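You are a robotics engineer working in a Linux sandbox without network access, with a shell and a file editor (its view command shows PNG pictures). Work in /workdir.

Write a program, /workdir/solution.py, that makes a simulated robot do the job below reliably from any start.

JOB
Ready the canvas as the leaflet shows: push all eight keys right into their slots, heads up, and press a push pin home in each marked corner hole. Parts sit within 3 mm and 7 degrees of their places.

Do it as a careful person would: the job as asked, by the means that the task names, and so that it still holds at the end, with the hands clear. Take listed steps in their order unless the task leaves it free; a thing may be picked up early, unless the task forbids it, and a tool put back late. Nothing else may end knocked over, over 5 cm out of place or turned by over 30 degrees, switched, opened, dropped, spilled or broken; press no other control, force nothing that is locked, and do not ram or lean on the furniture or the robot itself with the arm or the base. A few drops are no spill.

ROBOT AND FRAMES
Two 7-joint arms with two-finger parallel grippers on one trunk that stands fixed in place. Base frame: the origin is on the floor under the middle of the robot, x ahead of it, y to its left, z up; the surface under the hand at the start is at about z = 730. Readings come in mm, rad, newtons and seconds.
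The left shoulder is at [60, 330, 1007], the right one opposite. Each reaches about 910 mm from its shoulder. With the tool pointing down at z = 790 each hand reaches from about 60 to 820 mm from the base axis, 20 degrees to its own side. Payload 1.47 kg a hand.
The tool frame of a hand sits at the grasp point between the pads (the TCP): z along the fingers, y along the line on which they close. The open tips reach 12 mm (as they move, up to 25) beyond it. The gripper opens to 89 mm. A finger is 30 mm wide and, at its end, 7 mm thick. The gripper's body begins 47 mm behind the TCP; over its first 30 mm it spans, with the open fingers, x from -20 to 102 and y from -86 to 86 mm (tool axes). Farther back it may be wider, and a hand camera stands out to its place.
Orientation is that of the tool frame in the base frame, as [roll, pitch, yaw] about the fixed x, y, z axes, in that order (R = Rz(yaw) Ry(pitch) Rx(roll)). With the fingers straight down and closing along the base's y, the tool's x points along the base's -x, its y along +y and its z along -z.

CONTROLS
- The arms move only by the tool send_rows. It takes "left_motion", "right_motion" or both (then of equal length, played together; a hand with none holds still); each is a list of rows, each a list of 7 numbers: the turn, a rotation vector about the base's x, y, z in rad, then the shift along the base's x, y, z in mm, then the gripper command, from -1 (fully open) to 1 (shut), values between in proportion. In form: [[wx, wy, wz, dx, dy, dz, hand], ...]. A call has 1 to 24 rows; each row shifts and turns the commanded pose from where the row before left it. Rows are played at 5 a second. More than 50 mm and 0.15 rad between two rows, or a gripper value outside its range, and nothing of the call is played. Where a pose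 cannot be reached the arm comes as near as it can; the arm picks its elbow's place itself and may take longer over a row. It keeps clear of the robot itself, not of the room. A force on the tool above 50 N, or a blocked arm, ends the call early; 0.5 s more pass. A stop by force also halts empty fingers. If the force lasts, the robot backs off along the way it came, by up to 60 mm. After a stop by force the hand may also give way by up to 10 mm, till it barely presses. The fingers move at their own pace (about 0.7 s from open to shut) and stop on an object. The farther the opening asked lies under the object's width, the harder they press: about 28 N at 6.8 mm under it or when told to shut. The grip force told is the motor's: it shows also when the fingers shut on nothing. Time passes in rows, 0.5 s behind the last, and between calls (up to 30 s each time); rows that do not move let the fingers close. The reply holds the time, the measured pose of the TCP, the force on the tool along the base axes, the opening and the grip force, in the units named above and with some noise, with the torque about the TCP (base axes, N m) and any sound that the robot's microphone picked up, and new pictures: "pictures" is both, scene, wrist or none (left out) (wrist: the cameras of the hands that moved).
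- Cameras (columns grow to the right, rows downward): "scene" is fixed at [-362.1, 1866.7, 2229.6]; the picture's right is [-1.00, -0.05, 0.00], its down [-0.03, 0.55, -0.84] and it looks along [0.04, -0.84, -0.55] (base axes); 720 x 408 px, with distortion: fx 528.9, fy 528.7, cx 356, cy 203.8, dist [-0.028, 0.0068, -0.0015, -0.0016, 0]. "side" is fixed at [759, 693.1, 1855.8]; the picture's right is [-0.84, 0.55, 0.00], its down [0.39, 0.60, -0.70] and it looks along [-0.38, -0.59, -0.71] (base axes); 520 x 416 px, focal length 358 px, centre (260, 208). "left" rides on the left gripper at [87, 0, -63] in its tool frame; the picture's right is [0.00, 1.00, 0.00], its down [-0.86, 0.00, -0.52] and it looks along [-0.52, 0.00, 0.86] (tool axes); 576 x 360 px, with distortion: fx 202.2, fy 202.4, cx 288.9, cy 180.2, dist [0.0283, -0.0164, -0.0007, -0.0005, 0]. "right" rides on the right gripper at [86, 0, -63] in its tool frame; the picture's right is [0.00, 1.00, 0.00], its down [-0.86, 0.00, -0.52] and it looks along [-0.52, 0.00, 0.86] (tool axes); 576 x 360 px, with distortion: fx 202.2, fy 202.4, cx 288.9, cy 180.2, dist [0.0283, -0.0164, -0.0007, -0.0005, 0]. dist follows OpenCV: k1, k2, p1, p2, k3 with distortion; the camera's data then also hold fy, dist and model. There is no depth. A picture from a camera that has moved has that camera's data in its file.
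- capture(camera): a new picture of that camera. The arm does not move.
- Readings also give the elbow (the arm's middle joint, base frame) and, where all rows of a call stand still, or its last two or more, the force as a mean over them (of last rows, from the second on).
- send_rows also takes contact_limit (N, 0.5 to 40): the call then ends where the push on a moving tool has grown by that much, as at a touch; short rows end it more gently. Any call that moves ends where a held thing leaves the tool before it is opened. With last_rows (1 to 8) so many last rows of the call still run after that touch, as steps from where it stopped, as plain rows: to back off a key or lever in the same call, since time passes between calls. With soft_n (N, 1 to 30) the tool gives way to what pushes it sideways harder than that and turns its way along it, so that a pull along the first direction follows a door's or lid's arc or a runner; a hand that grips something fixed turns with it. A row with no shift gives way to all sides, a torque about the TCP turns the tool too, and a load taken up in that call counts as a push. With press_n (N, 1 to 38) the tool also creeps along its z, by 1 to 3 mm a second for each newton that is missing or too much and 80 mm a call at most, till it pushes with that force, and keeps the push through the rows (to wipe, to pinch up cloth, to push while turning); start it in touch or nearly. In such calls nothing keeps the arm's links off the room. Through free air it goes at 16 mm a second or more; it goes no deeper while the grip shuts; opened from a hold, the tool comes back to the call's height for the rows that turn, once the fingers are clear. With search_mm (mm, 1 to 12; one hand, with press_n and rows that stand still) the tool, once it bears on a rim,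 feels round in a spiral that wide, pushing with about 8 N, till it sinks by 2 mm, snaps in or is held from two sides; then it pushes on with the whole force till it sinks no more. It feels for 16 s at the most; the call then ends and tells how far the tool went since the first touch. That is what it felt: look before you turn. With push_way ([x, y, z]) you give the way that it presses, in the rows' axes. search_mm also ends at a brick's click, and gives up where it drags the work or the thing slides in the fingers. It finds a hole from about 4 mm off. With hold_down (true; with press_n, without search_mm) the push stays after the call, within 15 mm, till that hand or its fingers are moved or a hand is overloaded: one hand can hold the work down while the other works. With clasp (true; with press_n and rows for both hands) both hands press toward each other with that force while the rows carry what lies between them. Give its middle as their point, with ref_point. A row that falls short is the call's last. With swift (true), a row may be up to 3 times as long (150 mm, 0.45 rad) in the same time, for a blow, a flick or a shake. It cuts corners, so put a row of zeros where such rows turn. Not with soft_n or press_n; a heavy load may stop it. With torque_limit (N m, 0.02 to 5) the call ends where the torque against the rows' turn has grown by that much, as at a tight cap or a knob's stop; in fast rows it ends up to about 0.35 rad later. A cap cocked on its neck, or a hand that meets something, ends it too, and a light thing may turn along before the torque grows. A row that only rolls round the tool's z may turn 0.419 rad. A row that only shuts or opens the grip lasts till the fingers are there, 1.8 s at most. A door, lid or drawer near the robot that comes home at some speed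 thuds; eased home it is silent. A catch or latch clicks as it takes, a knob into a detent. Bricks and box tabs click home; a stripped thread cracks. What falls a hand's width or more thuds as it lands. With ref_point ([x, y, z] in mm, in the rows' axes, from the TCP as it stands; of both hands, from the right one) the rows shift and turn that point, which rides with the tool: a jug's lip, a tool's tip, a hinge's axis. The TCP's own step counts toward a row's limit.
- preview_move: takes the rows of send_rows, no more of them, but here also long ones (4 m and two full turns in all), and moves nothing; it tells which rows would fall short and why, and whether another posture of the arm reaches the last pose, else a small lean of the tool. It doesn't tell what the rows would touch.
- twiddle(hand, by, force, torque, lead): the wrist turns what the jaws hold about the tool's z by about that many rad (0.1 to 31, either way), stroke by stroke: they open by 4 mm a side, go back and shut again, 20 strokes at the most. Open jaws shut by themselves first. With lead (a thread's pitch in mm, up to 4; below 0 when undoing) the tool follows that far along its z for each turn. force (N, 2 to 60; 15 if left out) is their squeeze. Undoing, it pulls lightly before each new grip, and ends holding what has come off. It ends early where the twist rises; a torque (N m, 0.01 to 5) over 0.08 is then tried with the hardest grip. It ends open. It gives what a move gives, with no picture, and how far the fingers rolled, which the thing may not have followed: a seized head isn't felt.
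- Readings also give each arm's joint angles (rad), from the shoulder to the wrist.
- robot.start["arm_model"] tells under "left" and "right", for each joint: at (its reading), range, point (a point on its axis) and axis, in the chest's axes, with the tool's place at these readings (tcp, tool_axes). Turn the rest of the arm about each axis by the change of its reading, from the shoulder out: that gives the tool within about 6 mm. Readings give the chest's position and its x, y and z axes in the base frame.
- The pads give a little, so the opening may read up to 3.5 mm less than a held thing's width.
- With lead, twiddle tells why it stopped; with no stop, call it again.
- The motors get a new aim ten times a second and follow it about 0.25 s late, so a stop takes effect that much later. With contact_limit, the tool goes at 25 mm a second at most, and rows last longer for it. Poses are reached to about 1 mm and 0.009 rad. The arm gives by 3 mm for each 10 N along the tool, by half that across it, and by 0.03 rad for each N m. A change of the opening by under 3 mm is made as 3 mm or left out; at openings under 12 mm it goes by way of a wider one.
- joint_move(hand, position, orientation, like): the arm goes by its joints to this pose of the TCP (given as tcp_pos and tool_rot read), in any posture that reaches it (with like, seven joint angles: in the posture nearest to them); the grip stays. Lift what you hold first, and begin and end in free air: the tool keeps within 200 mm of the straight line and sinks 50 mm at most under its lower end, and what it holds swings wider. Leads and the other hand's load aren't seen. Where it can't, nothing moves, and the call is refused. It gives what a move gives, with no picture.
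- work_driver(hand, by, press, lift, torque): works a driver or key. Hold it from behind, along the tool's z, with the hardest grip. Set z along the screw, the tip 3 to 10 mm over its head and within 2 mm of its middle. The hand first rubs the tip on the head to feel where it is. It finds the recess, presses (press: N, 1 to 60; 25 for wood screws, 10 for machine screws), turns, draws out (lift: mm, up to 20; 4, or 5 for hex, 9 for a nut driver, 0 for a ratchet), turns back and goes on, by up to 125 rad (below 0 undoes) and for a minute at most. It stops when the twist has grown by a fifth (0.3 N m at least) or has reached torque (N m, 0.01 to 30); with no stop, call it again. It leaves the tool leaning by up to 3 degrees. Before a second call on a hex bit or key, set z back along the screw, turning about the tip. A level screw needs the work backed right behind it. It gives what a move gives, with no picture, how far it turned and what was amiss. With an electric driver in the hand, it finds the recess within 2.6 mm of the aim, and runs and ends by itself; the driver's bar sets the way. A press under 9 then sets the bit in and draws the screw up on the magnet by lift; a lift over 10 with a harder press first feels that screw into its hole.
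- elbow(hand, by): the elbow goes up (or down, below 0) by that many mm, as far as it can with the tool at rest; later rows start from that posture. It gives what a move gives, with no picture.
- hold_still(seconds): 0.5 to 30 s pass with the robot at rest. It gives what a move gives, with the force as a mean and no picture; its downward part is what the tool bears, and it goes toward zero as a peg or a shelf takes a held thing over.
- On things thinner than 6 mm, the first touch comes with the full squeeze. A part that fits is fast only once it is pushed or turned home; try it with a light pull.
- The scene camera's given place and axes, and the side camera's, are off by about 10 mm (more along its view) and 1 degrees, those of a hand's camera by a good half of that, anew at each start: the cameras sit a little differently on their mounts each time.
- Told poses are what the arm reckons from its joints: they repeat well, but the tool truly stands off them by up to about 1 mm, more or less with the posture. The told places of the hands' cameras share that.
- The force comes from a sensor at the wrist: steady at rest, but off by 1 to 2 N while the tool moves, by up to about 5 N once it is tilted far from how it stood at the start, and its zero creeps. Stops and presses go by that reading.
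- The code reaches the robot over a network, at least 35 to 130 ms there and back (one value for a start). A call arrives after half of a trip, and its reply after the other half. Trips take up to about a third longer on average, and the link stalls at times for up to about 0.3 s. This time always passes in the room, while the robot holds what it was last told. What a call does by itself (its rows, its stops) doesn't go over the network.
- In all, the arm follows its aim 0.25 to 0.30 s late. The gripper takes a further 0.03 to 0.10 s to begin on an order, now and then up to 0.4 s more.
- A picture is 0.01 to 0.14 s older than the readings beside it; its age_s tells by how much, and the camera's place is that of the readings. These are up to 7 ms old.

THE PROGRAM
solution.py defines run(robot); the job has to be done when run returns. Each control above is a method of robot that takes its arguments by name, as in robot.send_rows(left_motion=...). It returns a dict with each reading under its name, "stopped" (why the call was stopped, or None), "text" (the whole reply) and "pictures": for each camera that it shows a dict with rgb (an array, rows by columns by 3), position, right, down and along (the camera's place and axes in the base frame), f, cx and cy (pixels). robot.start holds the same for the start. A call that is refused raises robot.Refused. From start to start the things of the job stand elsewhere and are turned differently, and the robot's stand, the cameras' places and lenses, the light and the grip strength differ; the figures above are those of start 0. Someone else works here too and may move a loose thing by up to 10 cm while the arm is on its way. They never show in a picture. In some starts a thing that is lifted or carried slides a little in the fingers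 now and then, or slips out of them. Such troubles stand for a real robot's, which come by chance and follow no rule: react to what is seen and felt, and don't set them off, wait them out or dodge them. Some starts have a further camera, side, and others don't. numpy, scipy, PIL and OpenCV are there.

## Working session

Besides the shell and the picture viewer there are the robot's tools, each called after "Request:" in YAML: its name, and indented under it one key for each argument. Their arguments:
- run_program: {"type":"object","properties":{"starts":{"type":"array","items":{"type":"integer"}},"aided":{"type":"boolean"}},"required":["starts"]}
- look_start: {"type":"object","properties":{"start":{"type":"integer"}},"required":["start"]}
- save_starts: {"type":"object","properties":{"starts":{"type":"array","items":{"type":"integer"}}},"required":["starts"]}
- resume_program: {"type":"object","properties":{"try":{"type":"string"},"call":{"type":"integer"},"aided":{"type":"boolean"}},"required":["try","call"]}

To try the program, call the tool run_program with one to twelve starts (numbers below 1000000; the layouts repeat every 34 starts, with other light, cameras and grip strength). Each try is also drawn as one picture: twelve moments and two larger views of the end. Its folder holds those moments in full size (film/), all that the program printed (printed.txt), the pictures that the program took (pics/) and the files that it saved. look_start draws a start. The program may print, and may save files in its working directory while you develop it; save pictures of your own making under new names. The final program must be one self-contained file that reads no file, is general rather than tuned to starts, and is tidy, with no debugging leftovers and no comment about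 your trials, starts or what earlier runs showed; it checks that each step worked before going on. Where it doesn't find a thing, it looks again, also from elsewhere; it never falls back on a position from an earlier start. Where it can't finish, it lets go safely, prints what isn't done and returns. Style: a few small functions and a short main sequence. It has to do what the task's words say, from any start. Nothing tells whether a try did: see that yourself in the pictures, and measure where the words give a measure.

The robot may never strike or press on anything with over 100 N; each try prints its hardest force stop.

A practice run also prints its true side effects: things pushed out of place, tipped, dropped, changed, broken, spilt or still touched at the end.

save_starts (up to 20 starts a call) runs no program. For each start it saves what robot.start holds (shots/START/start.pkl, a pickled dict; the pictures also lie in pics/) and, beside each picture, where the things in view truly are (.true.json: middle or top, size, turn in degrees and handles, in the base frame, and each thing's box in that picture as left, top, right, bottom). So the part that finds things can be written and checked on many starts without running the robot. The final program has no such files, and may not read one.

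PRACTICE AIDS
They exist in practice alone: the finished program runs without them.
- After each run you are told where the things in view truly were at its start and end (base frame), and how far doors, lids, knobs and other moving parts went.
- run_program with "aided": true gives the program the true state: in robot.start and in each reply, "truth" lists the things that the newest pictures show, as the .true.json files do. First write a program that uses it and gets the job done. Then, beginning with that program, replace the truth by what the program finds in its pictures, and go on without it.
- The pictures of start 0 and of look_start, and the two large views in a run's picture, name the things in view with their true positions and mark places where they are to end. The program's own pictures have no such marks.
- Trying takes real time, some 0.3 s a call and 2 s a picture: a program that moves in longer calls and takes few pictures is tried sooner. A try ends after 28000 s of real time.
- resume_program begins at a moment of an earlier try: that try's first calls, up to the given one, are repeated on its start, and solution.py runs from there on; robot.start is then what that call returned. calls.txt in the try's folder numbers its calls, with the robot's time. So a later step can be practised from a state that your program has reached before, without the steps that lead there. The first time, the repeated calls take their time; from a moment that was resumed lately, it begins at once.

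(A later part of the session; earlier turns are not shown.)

```bash
cd /workdir; ls; ls runs; cat runs/007_start7/printed.txt; cat src/10_geometry.py; cat src/40_arm.py
```

```text
pics
runs
shots
solution.py
src
start0
tools
view
002_start1
004_start0
005_start20
006_start20
007_start11
007_start24
007_start5
007_start7
park left [400.0, 520.3, 1020.0] err [0. 0. 0.] F [0.0, 0.1, 0.0] w 88.7 0.1 q [-0.478, -0.298, -0.03, 2.194, -0.005, 1.246, -2.079] t 2.9 
park right [400.2, -520.4, 1020.2] err [0. 0. 0.] F [0.1, 0.1, 0.1] w 88.7 0.0 q [-0.478, -0.298, -0.028, 2.192, -0.009, 1.246, -2.07] t 5.8 
0 right [488.7, -33.5, 935.2] err [ 0.45  0.16 -0.76] F [0.3, 0.0, -0.3] w 88.7 0.0 q [0.087, 0.234, 0.562, 1.885, -0.143, 1.066, -2.009] t 9.5 
1 right [524.0, -91.5, 916.5] err [ 0.13 -0.22 -0.75] F [1.2, 1.5, 0.4] w 88.7 0.1 q [-0.126, 0.347, 0.492, 1.82, 0.286, 1.147, -1.977] t 12.0 
2 right [535.3, -34.2, 925.7] err [ 0.24 -0.47 -0.64] F [0.4, 0.6, -1.1] w 33.7 0.0 q [0.265, 0.649, 0.347, 1.262, -0.045, 1.571, -1.08] t 14.5 
3 right [517.3, -3.4, 928.0] err [-0.09  0.   -1.46] F [0.3, 0.0, -1.5] w 88.4 0.1 q [0.534, 0.672, 0.138, 1.176, -0.075, 1.642, 0.044] t 17.3 
4 right [430.0, -34.5, 926.4] err [-0.38  0.4  -1.81] F [0.4, -0.8, 0.5] w 22.3 0.1 q [0.602, -0.075, 0.122, 2.316, -0.225, 0.695, 0.78] t 20.0 
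5 right [518.8, 8.9, 924.2] err [-0.13 -0.   -2.2 ] F [0.0, 0.2, -1.5] w 88.7 0.1 q [0.623, 0.716, 0.019, 1.108, -0.007, 1.663, 1.593] t 23.5 
6 right [478.8, -21.6, 934.0] err [-0.24 -0.58 -1.96] F [0.4, 0.2, 0.2] w 0.0 22.8 q [0.686, 0.195, -0.056, 1.897, 0.016, 1.049, 2.094] t 25.9 
7 right [466.7, -60.3, 931.2] err [ 0.2  -0.83 -1.68] F [1.0, 0.6, 0.7] w 14.0 0.1 q [0.637, -0.037, -0.098, 2.262, 0.225, 0.709, 2.379] t 28.2 
touch right [393.9, -60.8, 801.5] err [0. 0. 0.] F [0.0, 0.0, 0.2] w 0.0 22.3 q [0.686, 0.155, -0.007, 2.391, 0.007, 0.597, 1.625] t 34.6 stopped in row 7 (right hand): the force on the tool changed by as much as was asked; the commanded pose now lies on the row's line, as far along as the tool got
grip right [323.2, -60.1, 796.2] err [-1.8 -0.1 -0.8] F [0.2, 0.0, 0.5] w 17.6 27.7 q [0.85, 0.026, -0.052, 2.583, 0.012, 0.532, -1.569] t 46.9 
pull1 right [323.2, -60.0, 797.3] err [-1.8  0.  -0.7] F [0.4, 0.0, -0.3] w 17.6 27.6 q [0.85, 0.023, -0.052, 2.583, 0.012, 0.536, -1.569] t 47.8 
pull3 right [323.2, -60.3, 799.5] err [-1.8 -0.3 -0.5] F [0.4, -0.3, -0.4] w 17.6 28.0 q [0.85, 0.016, -0.052, 2.581, 0.01, 0.543, -1.569] t 48.6 
pull6 right [323.5, -60.1, 802.6] err [-1.5 -0.1 -0.4] F [0.3, 0.0, -0.1] w 17.6 27.6 q [0.848, 0.007, -0.052, 2.58, 0.01, 0.553, -1.567] t 49.5 
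pull10 right [323.3, -60.2, 806.7] err [-1.7 -0.2 -0.3] F [0.4, 0.1, -0.4] w 17.6 27.6 q [0.848, -0.005, -0.052, 2.578, 0.009, 0.567, -1.567] t 50.3 
hover right [391.8, -142.0, 831.2] err [-1.7  0.  -0.8] F [0.3, -0.2, 0.0] w 17.6 27.9 q [0.71, -0.059, -0.197, 2.545, -0.01, 0.654, -1.834] t 54.7 
push12.0 dz 10.9 right [391.7, -142.1, 828.9] err [-1.8 -0.1 -1.1] F [0.2, -0.2, -0.1] w 17.6 28.3 q [0.71, -0.054, -0.197, 2.548, -0.01, 0.648, -1.836] t 55.5 
push10.5 dz 9.8 right [391.6, -142.3, 827.8] err [-1.9 -0.3 -0.7] F [0.4, -0.1, -0.2] w 17.6 28.1 q [0.709, -0.052, -0.197, 2.548, -0.009, 0.644, -1.836] t 56.4 
push9.0 dz 7.7 right [391.7, -142.1, 825.7] err [-1.8 -0.1 -1.3] F [0.2, 0.2, 0.3] w 17.6 27.7 q [0.71, -0.045, -0.197, 2.55, -0.007, 0.637, -1.838] t 57.2 
push7.5 dz 7.2 right [391.8, -142.1, 825.2] err [-1.7 -0.1 -0.3] F [0.0, 0.0, 1.0] w 17.6 27.8 q [0.709, -0.044, -0.197, 2.55, -0.007, 0.635, -1.838] t 58.0 
push6.0 dz 6.5 right [391.9, -141.9, 824.5] err [-1.6  0.1  0.5] F [-0.6, -0.4, 3.0] w 17.6 27.7 q [0.709, -0.04, -0.197, 2.55, -0.005, 0.634, -1.84] t 58.9 
push4.5 dz 5.7 right [391.8, -142.2, 823.7] err [-1.7 -0.2  1.2] F [-1.5, -0.9, 4.9] w 17.6 27.7 q [0.709, -0.038, -0.197, 2.55, -0.005, 0.63, -1.84] t 59.8 
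push3.0 dz 3.7 right [392.0, -142.1, 821.7] err [-1.5 -0.1  0.7] F [-1.1, -1.0, 4.1] w 17.6 27.6 q [0.709, -0.033, -0.197, 2.55, -0.003, 0.625, -1.841] t 60.6 
push1.5 dz 3.1 right [391.9, -142.1, 821.1] err [-1.6 -0.1  1.6] F [-2.0, -1.4, 6.2] w 17.6 28.0 q [0.709, -0.031, -0.197, 2.55, -0.003, 0.623, -1.841] t 61.5 
push0.0 dz 2.6 right [392.3, -142.0, 820.6] err [-1.2  0.   2.6] F [-2.0, -1.9, 8.2] w 17.6 27.8 q [0.709, -0.028, -0.197, 2.55, -0.002, 0.62, -1.841] t 62.3 
push-1.5 dz 2.1 right [392.5, -141.7, 820.1] err [-1.   0.3  3.6] F [-0.6, -1.8, 9.7] w 17.6 27.9 q [0.709, -0.028, -0.195, 2.552, -0.003, 0.614, -1.838] t 63.1 
push-3.0 dz 1.5 right [393.4, -141.2, 819.5] err [-0.1  0.8  4.5] F [-1.4, -1.0, 11.1] w 17.6 28.2 q [0.709, -0.023, -0.195, 2.55, 0.0, 0.611, -1.843] t 64.1 
push-4.5 dz 1.1 right [393.7, -140.7, 819.1] err [0.2 1.3 5.6] F [-1.3, -1.4, 13.2] w 17.6 27.3 q [0.709, -0.023, -0.195, 2.552, -0.002, 0.606, -1.841] t 64.9 
push-6.0 dz 0.8 right [394.0, -140.4, 818.8] err [0.5 1.6 6.8] F [-1.2, -0.9, 14.6] w 17.6 28.5 q [0.709, -0.023, -0.195, 2.553, -0.002, 0.602, -1.841] t 65.8 
push-7.5 dz 0.5 right [394.2, -140.0, 818.5] err [0.7 2.  8. ] F [-2.1, -1.4, 17.1] w 17.6 27.2 q [0.709, -0.021, -0.194, 2.552, 0.0, 0.6, -1.841] t 66.6 
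push-9.0 dz -0.4 right [394.5, -139.9, 817.6] err [1.  2.1 8.6] F [-3.5, -1.2, 18.2] w 17.6 28.1 q [0.709, -0.016, -0.194, 2.552, 0.003, 0.599, -1.845] t 67.5 
push-10.5 dz -2.6 right [394.2, -139.9, 815.4] err [0.7 2.1 7.9] F [-1.9, -1.1, 17.0] w 17.6 28.2 q [0.709, -0.012, -0.194, 2.555, 0.003, 0.588, -1.845] t 68.3 
[{'name': 'push pin', 'centre': [293.0, 83.0, 751.0], 'size': [22.0, 22.0, 40.0], 'yaw': -149.0, 'tilt': 94, 'foot_top_z': [737.0, 766.0]}, {'name': 'push pin', 'centre': [325.0, 0.0, 764.0], 'size': [22.0, 22.0, 40.0], 'yaw': -90.0, 'tilt': 0, 'foot_top_z': [744.0, 784.0]}, {'name': 'push pin', 'centre': [393.0, -142.0, 789.0], 'size': [22.0, 22.0, 40.0], 'yaw': -104.0, 'tilt': 2, 'foot_top_z': [768.0, 809.0]}, {'name': 'push pin', 'centre': [273.0, -128.0, 743.0], 'size': [22.0, 22.0, 40.0], 'yaw': 131.0, 'tilt': 69, 'foot_top_z': [725.0, 761.0]}]
press14 dz 3.3 right [391.4, -141.5, 833.3] err [-2.1  0.5  1.3] F [-0.5, -0.4, 3.8] w 0.0 21.4 q [0.799, -0.065, -0.284, 2.541, -0.03, 0.665, -1.819] t 74.9 
press12 dz 3.2 right [391.6, -141.3, 833.2] err [-1.9  0.7  3.2] F [-3.0, -2.1, 9.1] w 0.0 22.1 q [0.799, -0.063, -0.284, 2.539, -0.028, 0.665, -1.819] t 75.7 
press10 dz 3.1 right [391.8, -141.2, 833.1] err [-1.7  0.8  5.1] F [-3.5, -2.3, 13.1] w 0.0 21.3 q [0.799, -0.063, -0.284, 2.539, -0.028, 0.663, -1.819] t 76.5 
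press8 dz 3.4 right [392.4, -141.0, 833.4] err [-1.1  1.   7.4] F [-5.1, -3.3, 17.6] w 0.0 21.2 q [0.799, -0.061, -0.284, 2.539, -0.026, 0.663, -1.82] t 77.4 
press6 dz 3.3 right [392.8, -140.7, 833.3] err [-0.7  1.3  9.3] F [-6.7, -4.3, 22.0] w 0.0 22.4 q [0.798, -0.059, -0.284, 2.538, -0.024, 0.663, -1.82] t 78.2 
press4 dz 3.2 right [393.0, -140.6, 833.2] err [-0.5  1.4 11.2] F [-7.6, -4.4, 25.9] w 0.0 21.8 q [0.798, -0.059, -0.284, 2.538, -0.024, 0.66, -1.822] t 79.1 
press2 dz 3.1 right [393.5, -140.4, 833.1] err [ 0.   1.6 13.1] F [-9.1, -5.3, 30.4] w 0.0 21.8 q [0.798, -0.056, -0.284, 2.536, -0.023, 0.66, -1.824] t 79.9 
park right [397.6, -520.4, 1019.5] err [-2.4 -0.4 -0.5] F [0.3, 0.2, -0.2] w 0.0 21.5 q [0.321, -0.417, -0.714, 2.189, -0.274, 1.288, -1.838] t 86.3 
0 left [488.5, -27.6, 935.3] err [-0.32 -0.14 -0.56] F [0.4, 0.4, 0.3] w 88.7 0.1 q [0.19, 0.375, 0.59, 1.716, -0.229, 1.122, -1.955] t 90.3 
1 left [529.0, 27.2, 917.3] err [-0.5   0.27  0.2 ] F [0.4, 0.4, 0.3] w 88.7 0.1 q [-0.044, 0.489, 0.562, 1.651, 0.185, 1.182, -1.881] t 92.8 
2 left [427.8, -11.4, 925.6] err [-0.97 -0.31 -0.86] F [-0.2, 0.5, 0.0] w 33.7 0.1 q [0.222, -0.016, 0.579, 2.278, -0.33, 0.62, -0.705] t 95.6 
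3 left [514.1, -58.9, 928.4] err [-0.96  0.45 -1.01] F [-0.1, 0.5, 0.1] w 88.7 0.1 q [0.552, 0.92, 0.37, 0.785, -0.255, 1.82, 0.108] t 99.3 
4 left [429.8, -18.9, 927.1] err [-1.19  1.38 -0.97] F [-0.2, 0.0, 0.1] w 21.6 0.0 q [0.433, 0.04, 0.372, 2.185, -0.243, 0.719, 0.784] t 101.9 
5 left [431.9, -1.0, 925.5] err [-0.51  0.27 -0.59] F [-0.4, 0.4, 0.1] w 88.4 0.0 q [0.391, -0.063, 0.339, 2.363, 0.023, 0.483, 1.574] t 104.8 
6 left [477.7, -38.4, 935.2] err [-0.09  0.51 -0.66] F [-0.2, 0.4, 0.0] w 0.0 20.6 q [0.457, 0.33, 0.305, 1.728, -0.11, 1.103, 2.183] t 107.2 
7 left [468.3, 0.9, 931.4] err [-0.48  0.64 -1.41] F [0.2, 0.3, 0.1] w 14.0 0.0 q [0.374, 0.079, 0.267, 2.128, 0.182, 0.724, 2.424] t 109.5 
touch left [393.6, 0.1, 800.9] err [0. 0. 0.] F [-0.2, 0.6, 0.4] w 0.0 22.5 q [0.449, 0.279, 0.332, 2.236, -0.147, 0.649, 1.751] t 116.1 stopped in row 8 (left hand): the force on the tool changed by as much as was asked; the commanded pose now lies on the row's line, as far along as the tool got
park left [400.4, 520.8, 1020.2] err [0.4 0.8 0.2] F [0.0, 0.4, 0.0] w 0.0 22.6 q [0.37, -0.417, -0.747, 2.175, -0.293, 1.299, -1.82] t 124.1 
"""Key a stretched canvas and pin its corners, as its leaflet shows.

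Lengths are in mm and poses are 4 x 4 matrices. Things are located by fitting models of
them to the edges in the hand cameras' pictures; grips are chosen on a height map.
"""
from collections import namedtuple
from itertools import product

import cv2
import numpy as np
from scipy.ndimage import gaussian_filter1d
from scipy.optimize import least_squares
from scipy.spatial.transform import Rotation

SIDES = (1, -1)


# ---------------------------------------------------------------- poses

def pose(rotation=np.eye(3), position=(0, 0, 0)):
    matrix = np.eye(4)
    matrix[:3, :3], matrix[:3, 3] = rotation, position
    return matrix


def shift(x=0.0, y=0.0, z=0.0):
    return pose(position=(x, y, z))


def turn(axis, degrees):
    return nudge(np.r_[np.radians(degrees) * np.eye(3)['xyz'.index(axis)], 0, 0, 0])


def nudge(change):
    """The pose given by a rotation vector and a shift."""
    return pose(cv2.Rodrigues(np.array(change[:3], float))[0], change[3:])


def inverse(at):
    return pose(at[:3, :3].T, -at[:3, :3].T @ at[:3, 3])


def carry(at, points):
    return np.asarray(points, float) @ at[:3, :3].T + at[:3, 3]


def distance(a, b):
    return np.linalg.norm(a[:3, 3] - b[:3, 3])


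def angle(a, b):
    """Degrees between two directions."""
    return np.degrees(np.arctan2(np.linalg.norm(np.cross(a, b)), np.dot(a, b)))


def heading(direction):
    return np.degrees(np.arctan2(direction[1], direction[0]))


def wrap(degrees):
    return (degrees + 180) % 360 - 180


def box(xs, ys, zs):
    return np.array(list(product(xs, ys, zs)), float)


def lathe(*rings):
    """Corners of a convex solid of revolution, from (radius, height) pairs."""
    around = np.arange(24) * np.pi / 12
    return np.array([(r * np.cos(a), r * np.sin(a), z) for r, z in rings for a in around])


# ---------------------------------------------------------------- arms

class Setback(Exception):
    """A step did not work; the part in question is tried afresh."""


def attitude(tool):
    """A tool's lean from straight down (a rotation vector) and the heading of its x."""
    axis = np.cross((0, 0, -1), tool[:3, 2])
    lean = axis / (np.linalg.norm(axis) + 1e-9) * np.arccos(np.clip(-tool[2, 2], -1, 1))
    return lean, heading((nudge(np.r_[-lean, 0, 0, 0]) @ tool)[:3, 0])


def tool_pose(position, facing, lean=(0, 0, 0)):
    return nudge(np.r_[lean, position]) @ turn('z', facing) @ turn('x', 180)


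def between(start, end, stride, extra_turn=0):
    """Poses from start to end in steps that are short enough for rows."""
    (lean, facing), (end_lean, end_facing) = attitude(start), attitude(end)
    spin = wrap(end_facing - facing) + extra_turn
    swing = abs(np.radians(spin)) + np.linalg.norm(end_lean - lean)
    count = int(max(distance(start, end) / stride, swing / 0.14)) + 1
    return [tool_pose(start[:3, 3] + share * (end - start)[:3, 3], facing + share * spin,
                      lean + share * (end_lean - lean))
            for share in np.arange(1, count + 1) / count]


class Arm:
    def __init__(self, robot, name):
        self.robot, self.name, self.reading = robot, name, robot.start
        self.side = 1 if name == 'left' else -1
        model = robot.start['arm_model'][name]
        self.shoulder = np.add(robot.start['chest position'], model['point'][0])
        self.at = self.measured()
        self.told_mount = inverse(self.at) @ told_camera(robot.start['pictures'][name])
        self.mount = self.told_mount
        self.opening = WIDE_OPEN
        self.load = None

    def read(self, what):
        return self.reading[f'{self.name}_{what}']

    def measured(self):
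        return pose(Rotation.from_euler('xyz', self.read('tool_rot')).as_matrix(),
                    self.read('tcp_pos'))

    def rows(self, path):
        return [[*Rotation.from_matrix(b[:3, :3] @ a[:3, :3].T).as_rotvec().tolist(),
                 *(b - a)[:3, 3].tolist(), 1 - 2 * self.opening / WIDE_OPEN]
                for a, b in zip([self.at] + path, path)]

    def follow(self, path, **options):
        """Play a path; False if it was stopped on the way."""
        for first in range(0, len(path), 24):
            leg = path[first:first + 24]
            self.reading = self.robot.send_rows(**{self.name + '_motion': self.rows(leg)},
                                                **options)
            self.at = self.measured() if self.reading['stopped'] else leg[-1]
            if self.reading['stopped']:
                return False
        return True

    def slide(self, target, stride=15, **options):
        return self.follow(between(self.at, target, stride), **options)

    def set_opening(self, opening):
        self.opening = opening
        self.follow([self.at])

    def bearing(self, tool):
        return heading(tool[:3, 3] - self.shoulder)

    def extra_turns(self, target):
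        """The ways round to a target, the one that winds the wrist least first."""
        spin = wrap(attitude(target)[1] - attitude(self.at)[1])
        wound = self.side * np.degrees(self.read('joint angles')[6]) + spin \
            - wrap(self.bearing(target) - self.bearing(self.at))
        return sorted((0, 360, -360), key=lambda extra: abs(wound + extra))[:2]

    def reaches(self, path):
        sparse = path[::-1][::len(path) // 24 + 1][::-1]
        reply = self.robot.preview_move(**{self.name + '_motion': self.rows(sparse)})
        return 'fall short' not in reply['text']

    def reposture(self, tool):
        """Go to a pose in free air by the joints, ending with the elbow up."""
        bearing = self.bearing(tool)
        like = [-self.side * np.radians(bearing), 0.3, 0, 1.8, 0, 1.0,
                self.side * np.radians(wrap(attitude(tool)[1] - bearing))]
        self.reading = self.robot.joint_move(
            hand=self.name, position=tool[:3, 3].tolist(), like=like,
            orientation=Rotation.from_matrix(tool[:3, :3]).as_euler('xyz').tolist())
        self.at = self.measured()

    def look(self):
        picture = self.robot.capture(camera=self.name)['pictures'][self.name]
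        self.at = told_camera(picture) @ inverse(self.told_mount)
        return View(picture, self.at, self.mount, self.read('width'))
```

```bash
cd /workdir; cat tools/dev0.py; sed -n '/^def run/,$p' solution.py; cat tools/fitshape.py; cat tools/truth.py; cat tools/z.py
```

```text
WIDE_OPEN=89
def told_camera(p): return pose(np.array([p['right'],p['down'],p['along']]).T,p['position'])
import pickle
np.set_printoptions(suppress=True,linewidth=170,precision=2)
def shot(a,name):
    p=a.robot.capture(camera=a.name)['pictures'][a.name]
    pickle.dump({'pic':p,'r':{k:v for k,v in a.reading.items() if k!='pictures'}},open(name+'.pkl','wb')); cv2.imwrite(name+'.png',p['rgb'][...,::-1])
def show(a,tag=''):
    print(tag,a.name,a.read('tcp_pos'),'err',(a.measured()-a.at)[:3,3],'F',a.read('wrist_force'),'w',a.read('width'),a.read('grasp_force'),'q',a.read('joint angles'),'t',a.reading['clock'],a.reading['stopped'] or '')
def go(a,T):
    for ex in a.extra_turns(T):
        path=between(a.at,T,40,ex)
        if a.reaches(path): a.follow(path+[T]); return
        print('short',a.robot.preview_move(**{a.name+'_motion':a.rows(path[::-1][::len(path)//24+1][::-1])})['text'][:300])
    print('REPOSTURE'); a.reposture(T)
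def run(robot):
    L,R=Arm(robot,'left'),Arm(robot,'right')
    tr=robot.start['truth']; C=np.array([t['centre'] for t in tr if t['name']=='deep canvas'][0])+[0,0,18]
    pickle.dump(C,open('C.pk','wb'))
    park=lambda a: tool_pose([400,a.side*520,1020],a.side*-90+a.side*0)
    for a in (L,R):
        a.reposture(park(a)); show(a,'park')
    for a in (R,L):
        k=0
        for facing,tilt,roll,w in ((-120,0,0,89),(-90,25,0,89),(-60,0,20,34),(0,-20,0,89),(30,15,0,22),(90,0,-20,89),(120,0,0,0),(150,-15,0,14)):
            f=a.bearing(shift(*C))+facing*a.side
            T=tool_pose([0,0,0],f)@turn('y',tilt)@turn('x',roll)
            cam=T@a.mount@turn('x',12)
            T[:3,3]=C-cam[:3,2]*235-cam[:3,3]
            a.opening=w; go(a,T); show(a,k); shot(a,f'{a.name[0]}{k:02d}'); k+=1
        a.opening=0
        pin=[t['centre'] for t in tr if t['name']=='push pin' and t['tilt']==0]
        T=tool_pose(C+[-86.5,a.side*30,60],a.bearing(shift(*C))+90*a.side); go(a,T); shot(a,f'{a.name[0]}{k:02d}')
        a.slide(shift(z=-30)@T); a.slide(shift(z=-40)@T,1,contact_limit=2); show(a,'touch'); a.slide(shift(z=40)@T)
        if a is R:
            P=np.array(pin[-1]); a.opening=32
            T=tool_pose(P+[0,0,20-12+25],180-45)
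            go(a,shift(z=90)@T); a.slide(shift(z=35)@T); shot(a,'p_above'); a.slide(T); a.set_opening(0); show(a,'grip'); shot(a,'p_grip')
            for z in (1,3,6,10): a.slide(shift(z=z)@T); show(a,f'pull{z}')
            a.slide(shift(z=70)@T)
            H=tool_pose(C+[-86.5,-112,28-12+25],180-45)
            go(a,shift(z=32)@H); shot(a,'p_hover'); a.slide(shift(z=14)@H); show(a,'hover')
            for z in np.arange(12,-12,-1.5):
                a.slide(shift(z=z)@H); show(a,f'push{z} dz {a.measured()[2,3]-H[2,3]:.1f}')
                if a.read('wrist_force')[2]>22: break
            a.slide(a.measured()); a.set_opening(30); a.slide(shift(z=50)@H); shot(a,'p_done')
            print([t for t in a.reading['truth'] if t['name']=='push pin'])
            a.set_opening(0); a.slide(shift(z=22)@H)
            for z in np.arange(14,-6,-2):
                a.slide(shift(z=z)@H); show(a,f'press{z} dz {a.measured()[2,3]-H[2,3]-12:.1f}')
                if a.read('wrist_force')[2]>30: break
            a.slide(shift(z=90)@H)
        a.slide(shift(z=60)@a.at)
        go(a,park(a)); show(a,'park')
exec(open('/workdir/src/10_geometry.py').read())
import pickle,glob,sys
np.set_printoptions(suppress=True,linewidth=170,precision=2)
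MOUNT=pose(np.array([[0,1,0],[-.8556,0,-.5177],[-.5177,0,.8556]]).T,[86.25,0,-63.05])
class V:
    def __init__(s,f,cal):
        d=pickle.load(open(f,'rb')); p=s.p=d['pic']; s.r=d['r']; s.f=f
        s.told=pose(np.array([p['right'],p['down'],p['along']]).T,p['position']); s.cam=s.told@nudge(cal); s.tool=s.told@inverse(MOUNT)
        import os; G=float(os.environ.get('G',1)); rgb=(p['rgb'].astype(np.float32)/100)**G*100/G; s.lum=rgb.mean(2)
        s.ch={'dark':-s.lum,'red':rgb@np.float32([1,-1.8,.8] if G==1 else [1,-2.1,1.1])}
    def project(s,P):
        q=carry(inverse(s.cam),P); x=q[...,0]/q[...,2]; y=q[...,1]/q[...,2]; k1,k2,p1,p2,k3=s.p['dist']
        r=x*x+y*y; g=1+r*(k1+r*(k2+r*k3))
        return np.stack([s.p['f']*(x*g+2*p1*x*y+p2*(r+2*x*x))+s.p['cx'], s.p['fy']*(y*g+p1*(r+2*y*y)+2*p2*x*y)+s.p['cy']],-1)
def outline(v,pieces,T,step=1.5):
    H=[]
    for k,P in enumerate(pieces):
        q=v.project(carry(T,P)); i=cv2.convexHull(q.astype(np.float32),returnPoints=False)[:,0]; e=np.roll(q[i],-1,0)-q[i]; L=np.linalg.norm(e,axis=1)+1e-9
        H.append((i,q[i],np.c_[e[:,1],-e[:,0]]/L[:,None],L))
    out=[]
    for k,(i,q,n,L) in enumerate(H):
        c=np.r_[0,L.cumsum()]; s=np.arange(step/2,c[-1],step); j=np.searchsorted(c,s)-1; t=(s-c[j])/L[j]; j2=(j+1)%len(i)
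        p=q[j]*(1-t[:,None])+q[j2]*t[:,None]; ok=np.ones(len(s),bool)
        for m,(i2,q2,n2,_) in enumerate(H):
            if m!=k: ok&=(((p+1.2*n[j])[:,None]-q2)*n2).sum(2).max(1)>0.6
        out+=[(k,i[a],i[b],tt,*pp,*nn) for a,b,tt,pp,nn in zip(j[ok],j2[ok],t[ok],p[ok],n[j][ok])]
    return np.array(out)
def search(img,p,n,span,least):
    s=np.arange(-span-1.5,span+1.51,.25); t=n[:,::-1]*[1,-1]
    pr=np.mean([cv2.remap(img,*[(p[:,None,a]+k*t[:,None,a]+s*n[:,None,a]).astype(np.float32) for a in (0,1)],cv2.INTER_CUBIC) for k in (-.6,0,.6)],0)
    g=-gaussian_filter1d(pr,2,axis=1,order=1)*4
    j=(g*np.exp(-.5*(s/span)**2))[:,6:-6].argmax(1)+6; i=np.arange(len(j))
    for _ in range(3): j=np.clip(j+np.sign(g[i,j+1]-g[i,j])*(g[i,j+1]>g[i,j])-(g[i,j-1]>g[i,j]),1,len(s)-2).astype(int)
    a,b,c=g[i,j-1],g[i,j],g[i,j+1]; off=s[j]+.125*(a-c)/(a+c-2*b-1e-9)
    return p+off[:,None]*n,(b>least)&(b>=a)&(b>=c)&(abs(off)<span)&(p[:,0]>4)&(p[:,0]<572)&(p[:,1]>4)&(p[:,1]<356)
def fit(items,shape,g0,gs,ch,least,spans=(4,2.5,1.5,1.2),ps=(.05,.05,.05,3,3,3),keep=None,save=None):
    # items: (view,T); each gets own pose change
    z=np.r_[g0,np.zeros(6*len(items))]; ng=len(g0)
    for span in spans:
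        obs=[]
        for k,(v,T) in enumerate(items):
            o=outline(v,shape(z[:ng],v),T@nudge(z[ng+6*k:ng+6*k+6])); q,ok=search(v.ch[ch],o[:,4:6],o[:,6:8],span,least)
            if keep: ok&=keep(v,o,shape(z[:ng],v))
            obs.append((o[ok],q[ok]))
        def res(z):
            r=[]
            for k,((v,T),(o,q)) in enumerate(zip(items,obs)):
                S=shape(z[:ng],v); off=np.r_[0,np.cumsum([len(x) for x in S])][o[:,0].astype(int)]; A=np.vstack(S)
                P=A[off+o[:,1].astype(int)]*(1-o[:,3:4])+A[off+o[:,2].astype(int)]*o[:,3:4]
                r.append(((v.project(carry(T@nudge(z[ng+6*k:ng+6*k+6]),P))-q)*o[:,6:8]).sum(1))
            return np.concatenate(r+[(z[:ng]-g0)/gs*.3,(z[ng:].reshape(-1,6)/ps*.3).ravel()])
        z=least_squares(res,z,loss='soft_l1',f_scale=.25,x_scale='jac',max_nfev=12).x
    e=res(z); print('n',len(e),'med',np.median(abs(e)),'shape',z[:ng]); print(np.c_[np.degrees(z[ng:].reshape(-1,6)[:,:3]),z[ng:].reshape(-1,6)[:,3:]])
    if save:
        ims=[]
        for k,((v,T),(o,q)) in enumerate(zip(items,obs)):
            o=outline(v,shape(z[:ng],v),T@nudge(z[ng+6*k:ng+6*k+6])); c=np.median(q,0); sc=save
            M=np.array([[sc,0,200-sc*c[0]],[0,sc,150-sc*c[1]]]); im=cv2.warpAffine(v.p['rgb'],M,(400,300),flags=cv2.INTER_CUBIC)
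            for p in o[:,4:6]: cv2.circle(im,tuple((M@np.r_[p,1]).round().astype(int)),1,(0,255,0),-1)
            ims.append(im[...,::-1])
        ims+=[ims[0]*0]*(-len(ims)%4); cv2.imwrite('/workdir/view/a.png',np.vstack([np.hstack(ims[i:i+4]) for i in range(0,len(ims),4)]))
    return z
CAL20=np.r_[np.radians([.02,-.37,-.09]),3.32,-3.03,5.05]
def key(g,v=None):
    t,x1,x2,w2,w3,c,H,hl,W=g
    blade=np.vstack([box([-4,x1],[-W,W],[0,t]),box([x2],[-w2,w2],[0,t]),box([62],[-w3,w3],[c,t-c])])
    return [blade,box([-4,-4+hl],[-W,W],[0,H])]
if __name__=='__main__':
    R='/workdir/runs/006_start20/'; Q='/workdir/runs/005_start20/'
    K=lambda x,y,a: shift(x,y,741)@turn('z',a)@shift(-29)
    items=[(V(R+'k_at.pkl',CAL20),K(404.4,-193,88)),(V(R+'k_grip.pkl',CAL20),K(404.4,-193,88)),(V(R+'k_above.pkl',CAL20),K(404.4,-193,88)),(V(R+'k_above.pkl',CAL20),K(461,-193,93)),(V(R+'closed.pkl',CAL20),K(520,-196,34)),
       (V(R+'k_up.pkl',CAL20),K(404.4,-193,88)),(V(Q+'r14.pkl',CAL20),K(351,233,-94)),(V(Q+'r12.pkl',CAL20),K(520,-196,34)),(V(Q+'r09.pkl',CAL20),K(461,-193,93)),(V(Q+'r04.pkl',CAL20),K(404.4,-193,88)),(V(Q+'r04.pkl',CAL20),K(351,-193,93))]
    items.pop(6); items.pop()
    fit(items,key,np.array([3.5,46,59,6.2,4.5,1,14.5,8,8]),np.array([1,5,2,1,1,.5,1,1,1]),'dark',2,ps=(.002,.002,.05,2,2,.4),save=3)
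import json,glob,sys,pickle
def truth(s):
    out={}
    for f in sorted(glob.glob(f'/workdir/shots/{s}/pics/*.true.json')):
        for t in json.load(open(f))['things']:
            out[(t['name'],tuple(t['centre']))]=t
    return list(out.values())
if __name__=='__main__':
  for s in range(34):
    T=truth(s); st=pickle.load(open(f'/workdir/shots/{s}/start.pkl','rb'))
    print('==',s,list(st['pictures']),st['left_tcp_pos'],st['right_tcp_pos'])
    for n in ['canvas parts board','deep canvas']:
        for t in T:
            if t['name']==n: print('  ',n,t['centre'],t['size'],t['yaw'],t['foot_top_z'])
    print('   pins',[(t['centre'],t['yaw'],t['tilt']) for t in T if t['name']=='push pin'])
    print('   keys',[(t['centre'][:2],t['yaw'],t['tilt']) for t in T if t['name']=='canvas key'], set(tuple(t['size']) for t in T if t['name']=='canvas key'))
    print('   other',[t for t in T if t['name'] not in ('canvas key','push pin','deep canvas','canvas parts board')])
import sys,cv2,numpy as np
# z.py out scale [rot] file[:x0,y0,x1,y1] ...
out=sys.argv[1]; sc=float(sys.argv[2]); ims=[]; rot=False; cols=1
for a in sys.argv[3:]:
    if a=='rot': rot=True; continue
    if a.startswith('c='): cols=int(a[2:]); continue
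    f,_,c=a.partition(':'); im=cv2.imread(f)
    if c:
        x0,y0,x1,y1=map(int,c.split(',')); im=im[y0:y1,x0:x1]
    im=cv2.resize(im,None,fx=sc,fy=sc,interpolation=cv2.INTER_CUBIC if sc>1 else cv2.INTER_AREA)
    if rot: im=im[::-1,::-1]
    ims.append(im)
H=max(i.shape[0] for i in ims); W=max(i.shape[1] for i in ims)
rows=(len(ims)+cols-1)//cols
o=np.zeros((rows*H,cols*W,3),np.uint8)
for k,i in enumerate(ims): o[k//cols*H:k//cols*H+i.shape[0],k%cols*W:k%cols*W+i.shape[1]]=i
cv2.imwrite(out,o)
```

```bash
cd /workdir; R=runs/007_start7; python3 tools/z.py view/a.png 1.3 c=2 $R/p_above.png $R/p_grip.png $R/p_hover.png $R/p_done.png; ls $R $R/film; cat $R/calls.txt | tail -5
```

```text
runs/007_start7:
C.pk
calls.txt
film
film.png
l00.pkl
l00.png
l01.pkl
l01.png
l02.pkl
l02.png
l03.pkl
l03.png
l04.pkl
l04.png
l05.pkl
l05.png
l06.pkl
l06.png
l07.pkl
l07.png
l08.pkl
l08.png
p_above.pkl
p_above.png
p_done.pkl
p_done.png
p_grip.pkl
p_grip.png
p_hover.pkl
p_hover.png
pics
printed.txt
r00.pkl
r00.png
r01.pkl
r01.png
r02.pkl
r02.png
r03.pkl
r03.png
r04.pkl
r04.png
r05.pkl
r05.png
r06.pkl
r06.png
r07.pkl
r07.png
r08.pkl
r08.png
solution.py

runs/007_start7/film:
00_0s.png
01_12s.png
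02_23s.png
03_36s.png
04_48s.png
05_59s.png
06_64s.png
07_75s.png
08_86s.png
09_99s.png
10_113s.png
11_124s.png
111 116.1 s send_rows
112 117.9 s send_rows
113 119.5 s send_rows
114 119.7 s preview_move
115 124.1 s send_rows
```

View /workdir/view/a.png

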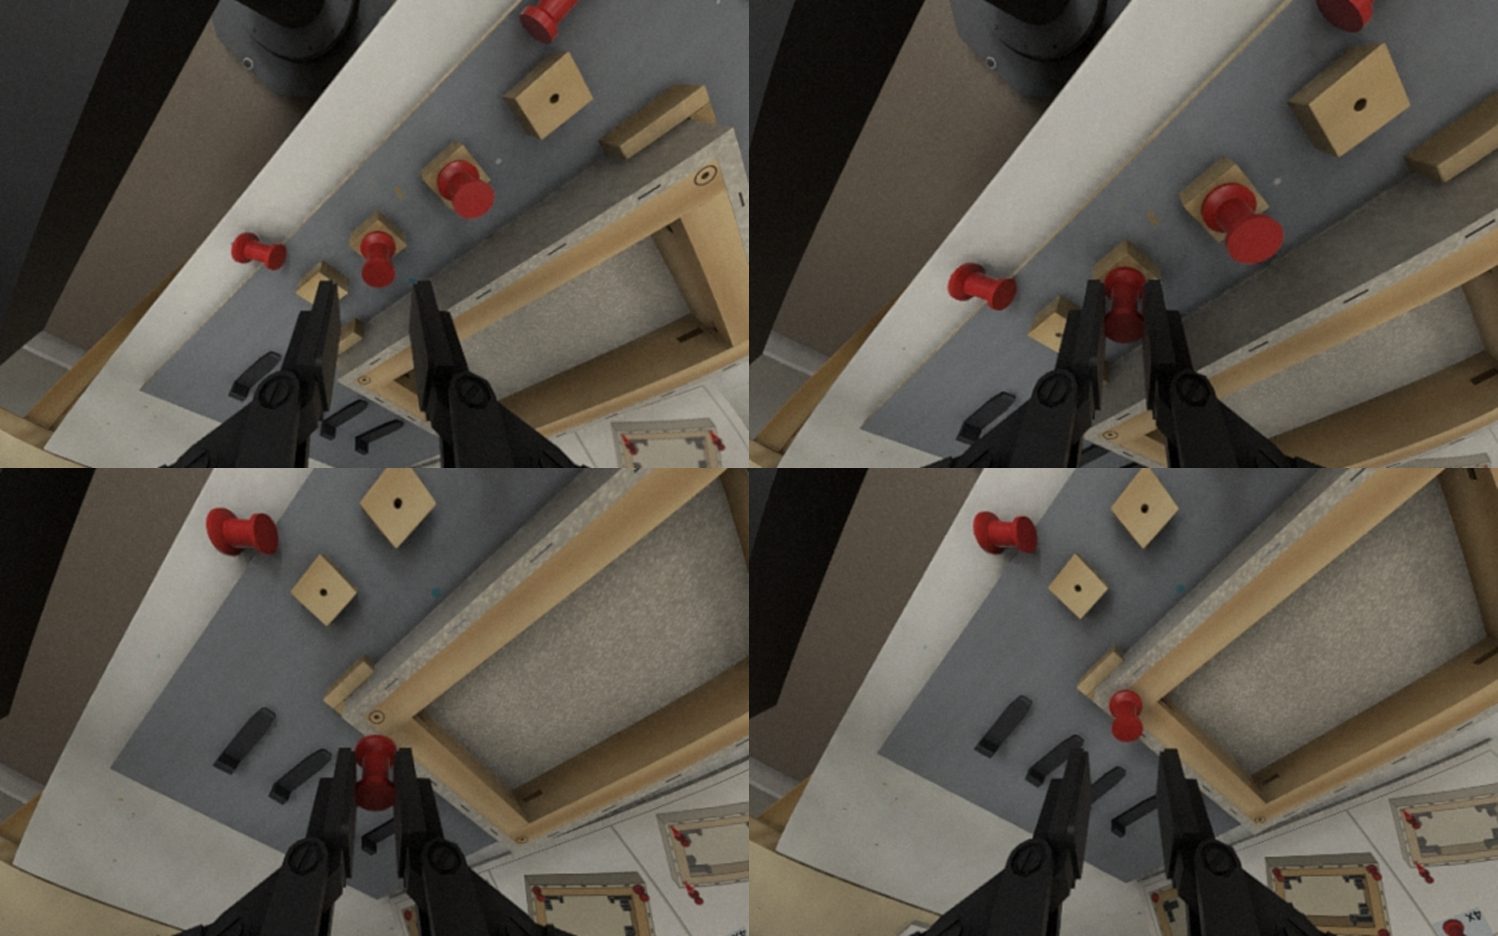

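View /workdir/runs/007_start7/film.png

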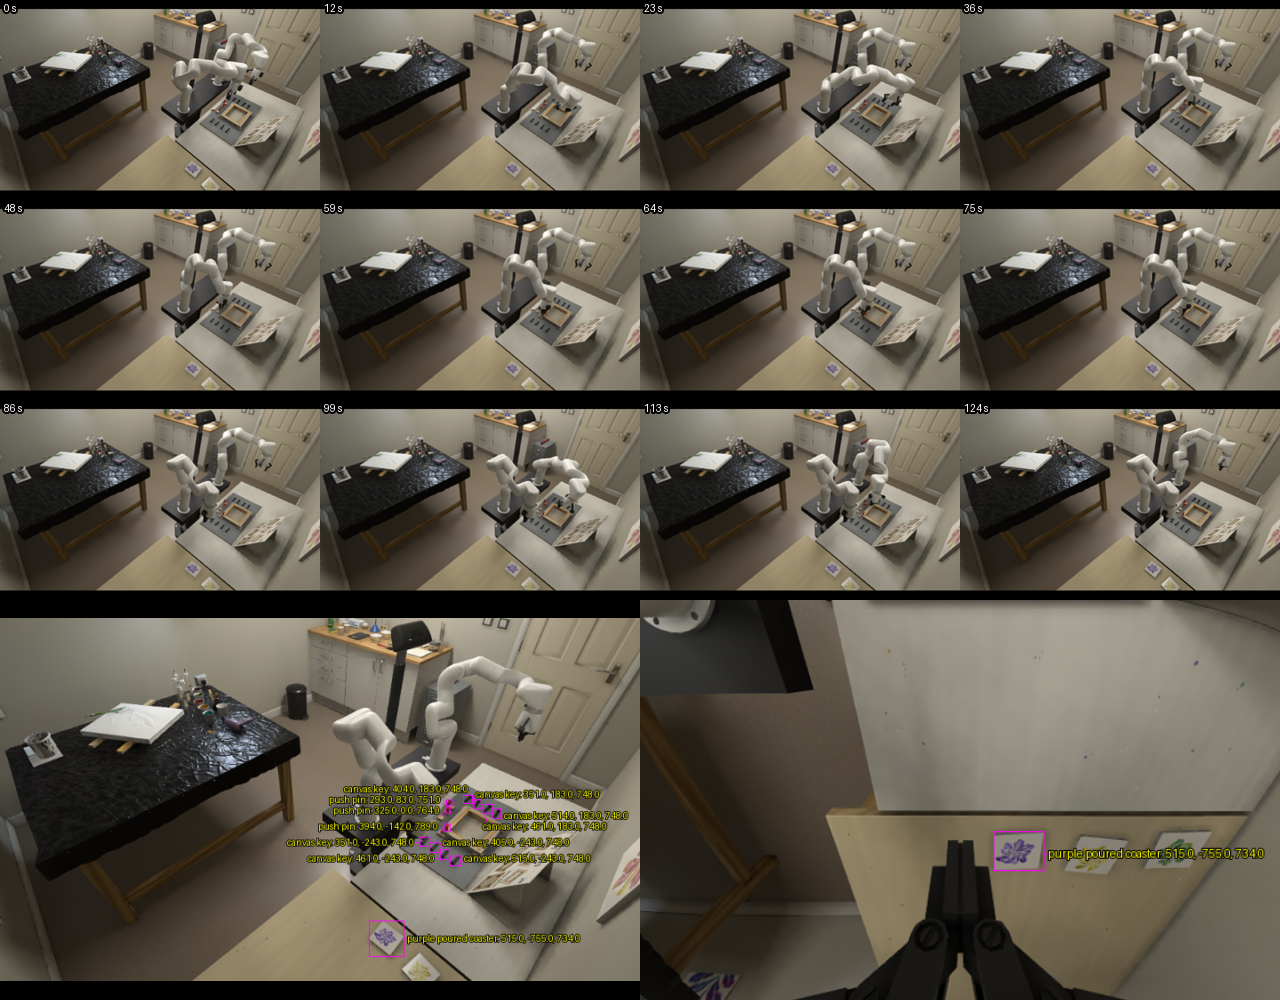

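```bash
cd /workdir; ls runs/004_start0; ls start0 start0/pics; cat start0/pics/000_right.json | head -50; cat shots/0/pics/*right*.true.json | head -80
```

```text
calls.txt
film
film.png
leaf0.pkl
leaf0.png
leaf1.pkl
leaf1.png
leaf2.pkl
leaf2.png
leaf3.pkl
leaf3.png
pics
printed.txt
solution.py
v0.pkl
v0.png
v1.pkl
v1.png
v2.pkl
v2.png
v3.pkl
v3.png
v4.pkl
v4.png
v5.pkl
v5.png
start0:
pics

start0/pics:
000_left.json
000_left.png
000_right.json
000_right.png
000_scene.json
000_scene.png
000_side.json
000_side.png
{"position": [360.0, -123.7, 1123.2], "right": [0.0023, 1.0, 0.0008], "down": [0.8569, -0.0023, 0.5156], "along": [0.5156, -0.0005, -0.8569], "f": 202.2, "cx": 288.9, "cy": 180.2, "fy": 202.4, "dist": [0.0283, -0.0164, -0.0007, -0.0005, 0], "model": "radial", "age_s": 0.025}{"time_s": 0.0, "things": [{"name": "canvas key", "centre": [501.0, 233.0, 748.0], "size": [66.0, 16.0, 15.0], "yaw": -94.0, "tilt": 0, "foot_top_z": [741.0, 755.0], "box": [458, 138, 498, 150]}, {"name": "canvas key", "centre": [501.0, -193.0, 748.0], "size": [66.0, 16.0, 15.0], "yaw": 93.0, "tilt": 0, "foot_top_z": [741.0, 755.0], "box": [238, 140, 273, 152]}, {"name": "canvas key", "centre": [554.0, 233.0, 748.0], "size": [66.0, 16.0, 15.0], "yaw": -85.0, "tilt": 0, "foot_top_z": [741.0, 755.0], "box": [446, 162, 485, 172]}, {"name": "canvas key", "centre": [554.0, -193.0, 748.0], "size": [66.0, 16.0, 15.0], "yaw": 88.0, "tilt": 0, "foot_top_z": [741.0, 755.0], "box": [241, 165, 274, 175]}, {"name": "canvas key", "centre": [611.0, 233.0, 748.0], "size": [66.0, 16.0, 15.0], "yaw": -94.0, "tilt": 0, "foot_top_z": [741.0, 755.0], "box": [437, 186, 472, 197]}, {"name": "canvas key", "centre": [611.0, -193.0, 748.0], "size": [66.0, 16.0, 15.0], "yaw": 93.0, "tilt": 0, "foot_top_z": [741.0, 755.0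], "box": [244, 188, 275, 198]}, {"name": "canvas key", "centre": [664.0, 233.0, 748.0], "size": [66.0, 16.0, 15.0], "yaw": -85.0, "tilt": 0, "foot_top_z": [741.0, 755.0], "box": [428, 204, 462, 213]}, {"name": "canvas key", "centre": [664.0, -193.0, 748.0], "size": [66.0, 16.0, 15.0], "yaw": 88.0, "tilt": 0, "foot_top_z": [741.0, 755.0], "box": [247, 207, 276, 216]}, {"name": "push pin", "centre": [453.0, 135.0, 751.0], "size": [22.0, 22.0, 40.0], "yaw": -173.0, "tilt": 94, "foot_top_z": [737.0, 766.0], "box": [422, 111, 447, 127]}, {"name": "push pin", "centre": [423.0, 67.0, 743.0], "size": [22.0, 22.0, 40.0], "yaw": 156.0, "tilt": 69, "foot_top_z": [725.0, 761.0], "box": [390, 91, 411, 114]}, {"name": "push pin", "centre": [475.0, -10.0, 764.0], "size": [22.0, 22.0, 40.0], "yaw": -90.0, "tilt": 0, "foot_top_z": [744.0, 784.0], "box": [347, 127, 364, 143]}, {"name": "push pin", "centre": [408.0, -103.0, 740.0], "size": [22.0, 22.0, 40.0], "yaw": -126.0, "tilt": 94, "foot_top_z": [726.0, 755.0], "box": [292, 84, 315, 104]}, {"name": "deep canvas", "centre": [630.0, 20.0, 759.0], "size": [254.0, 203.0, 36.0], "yaw": -90.0, "tilt": 0, "foot_top_z": [741.0, 777.0], "box": [298, 156, 436, 241]}, {"name": "canvas parts board", "centre": [600.0, 20.0, 743.0], "size": [660.0, 330.0, 27.0], "yaw": -90.0, "tilt": 0, "foot_top_z": [730.0, 757.0], "box": [188, 106, 551, 240]}]}
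```

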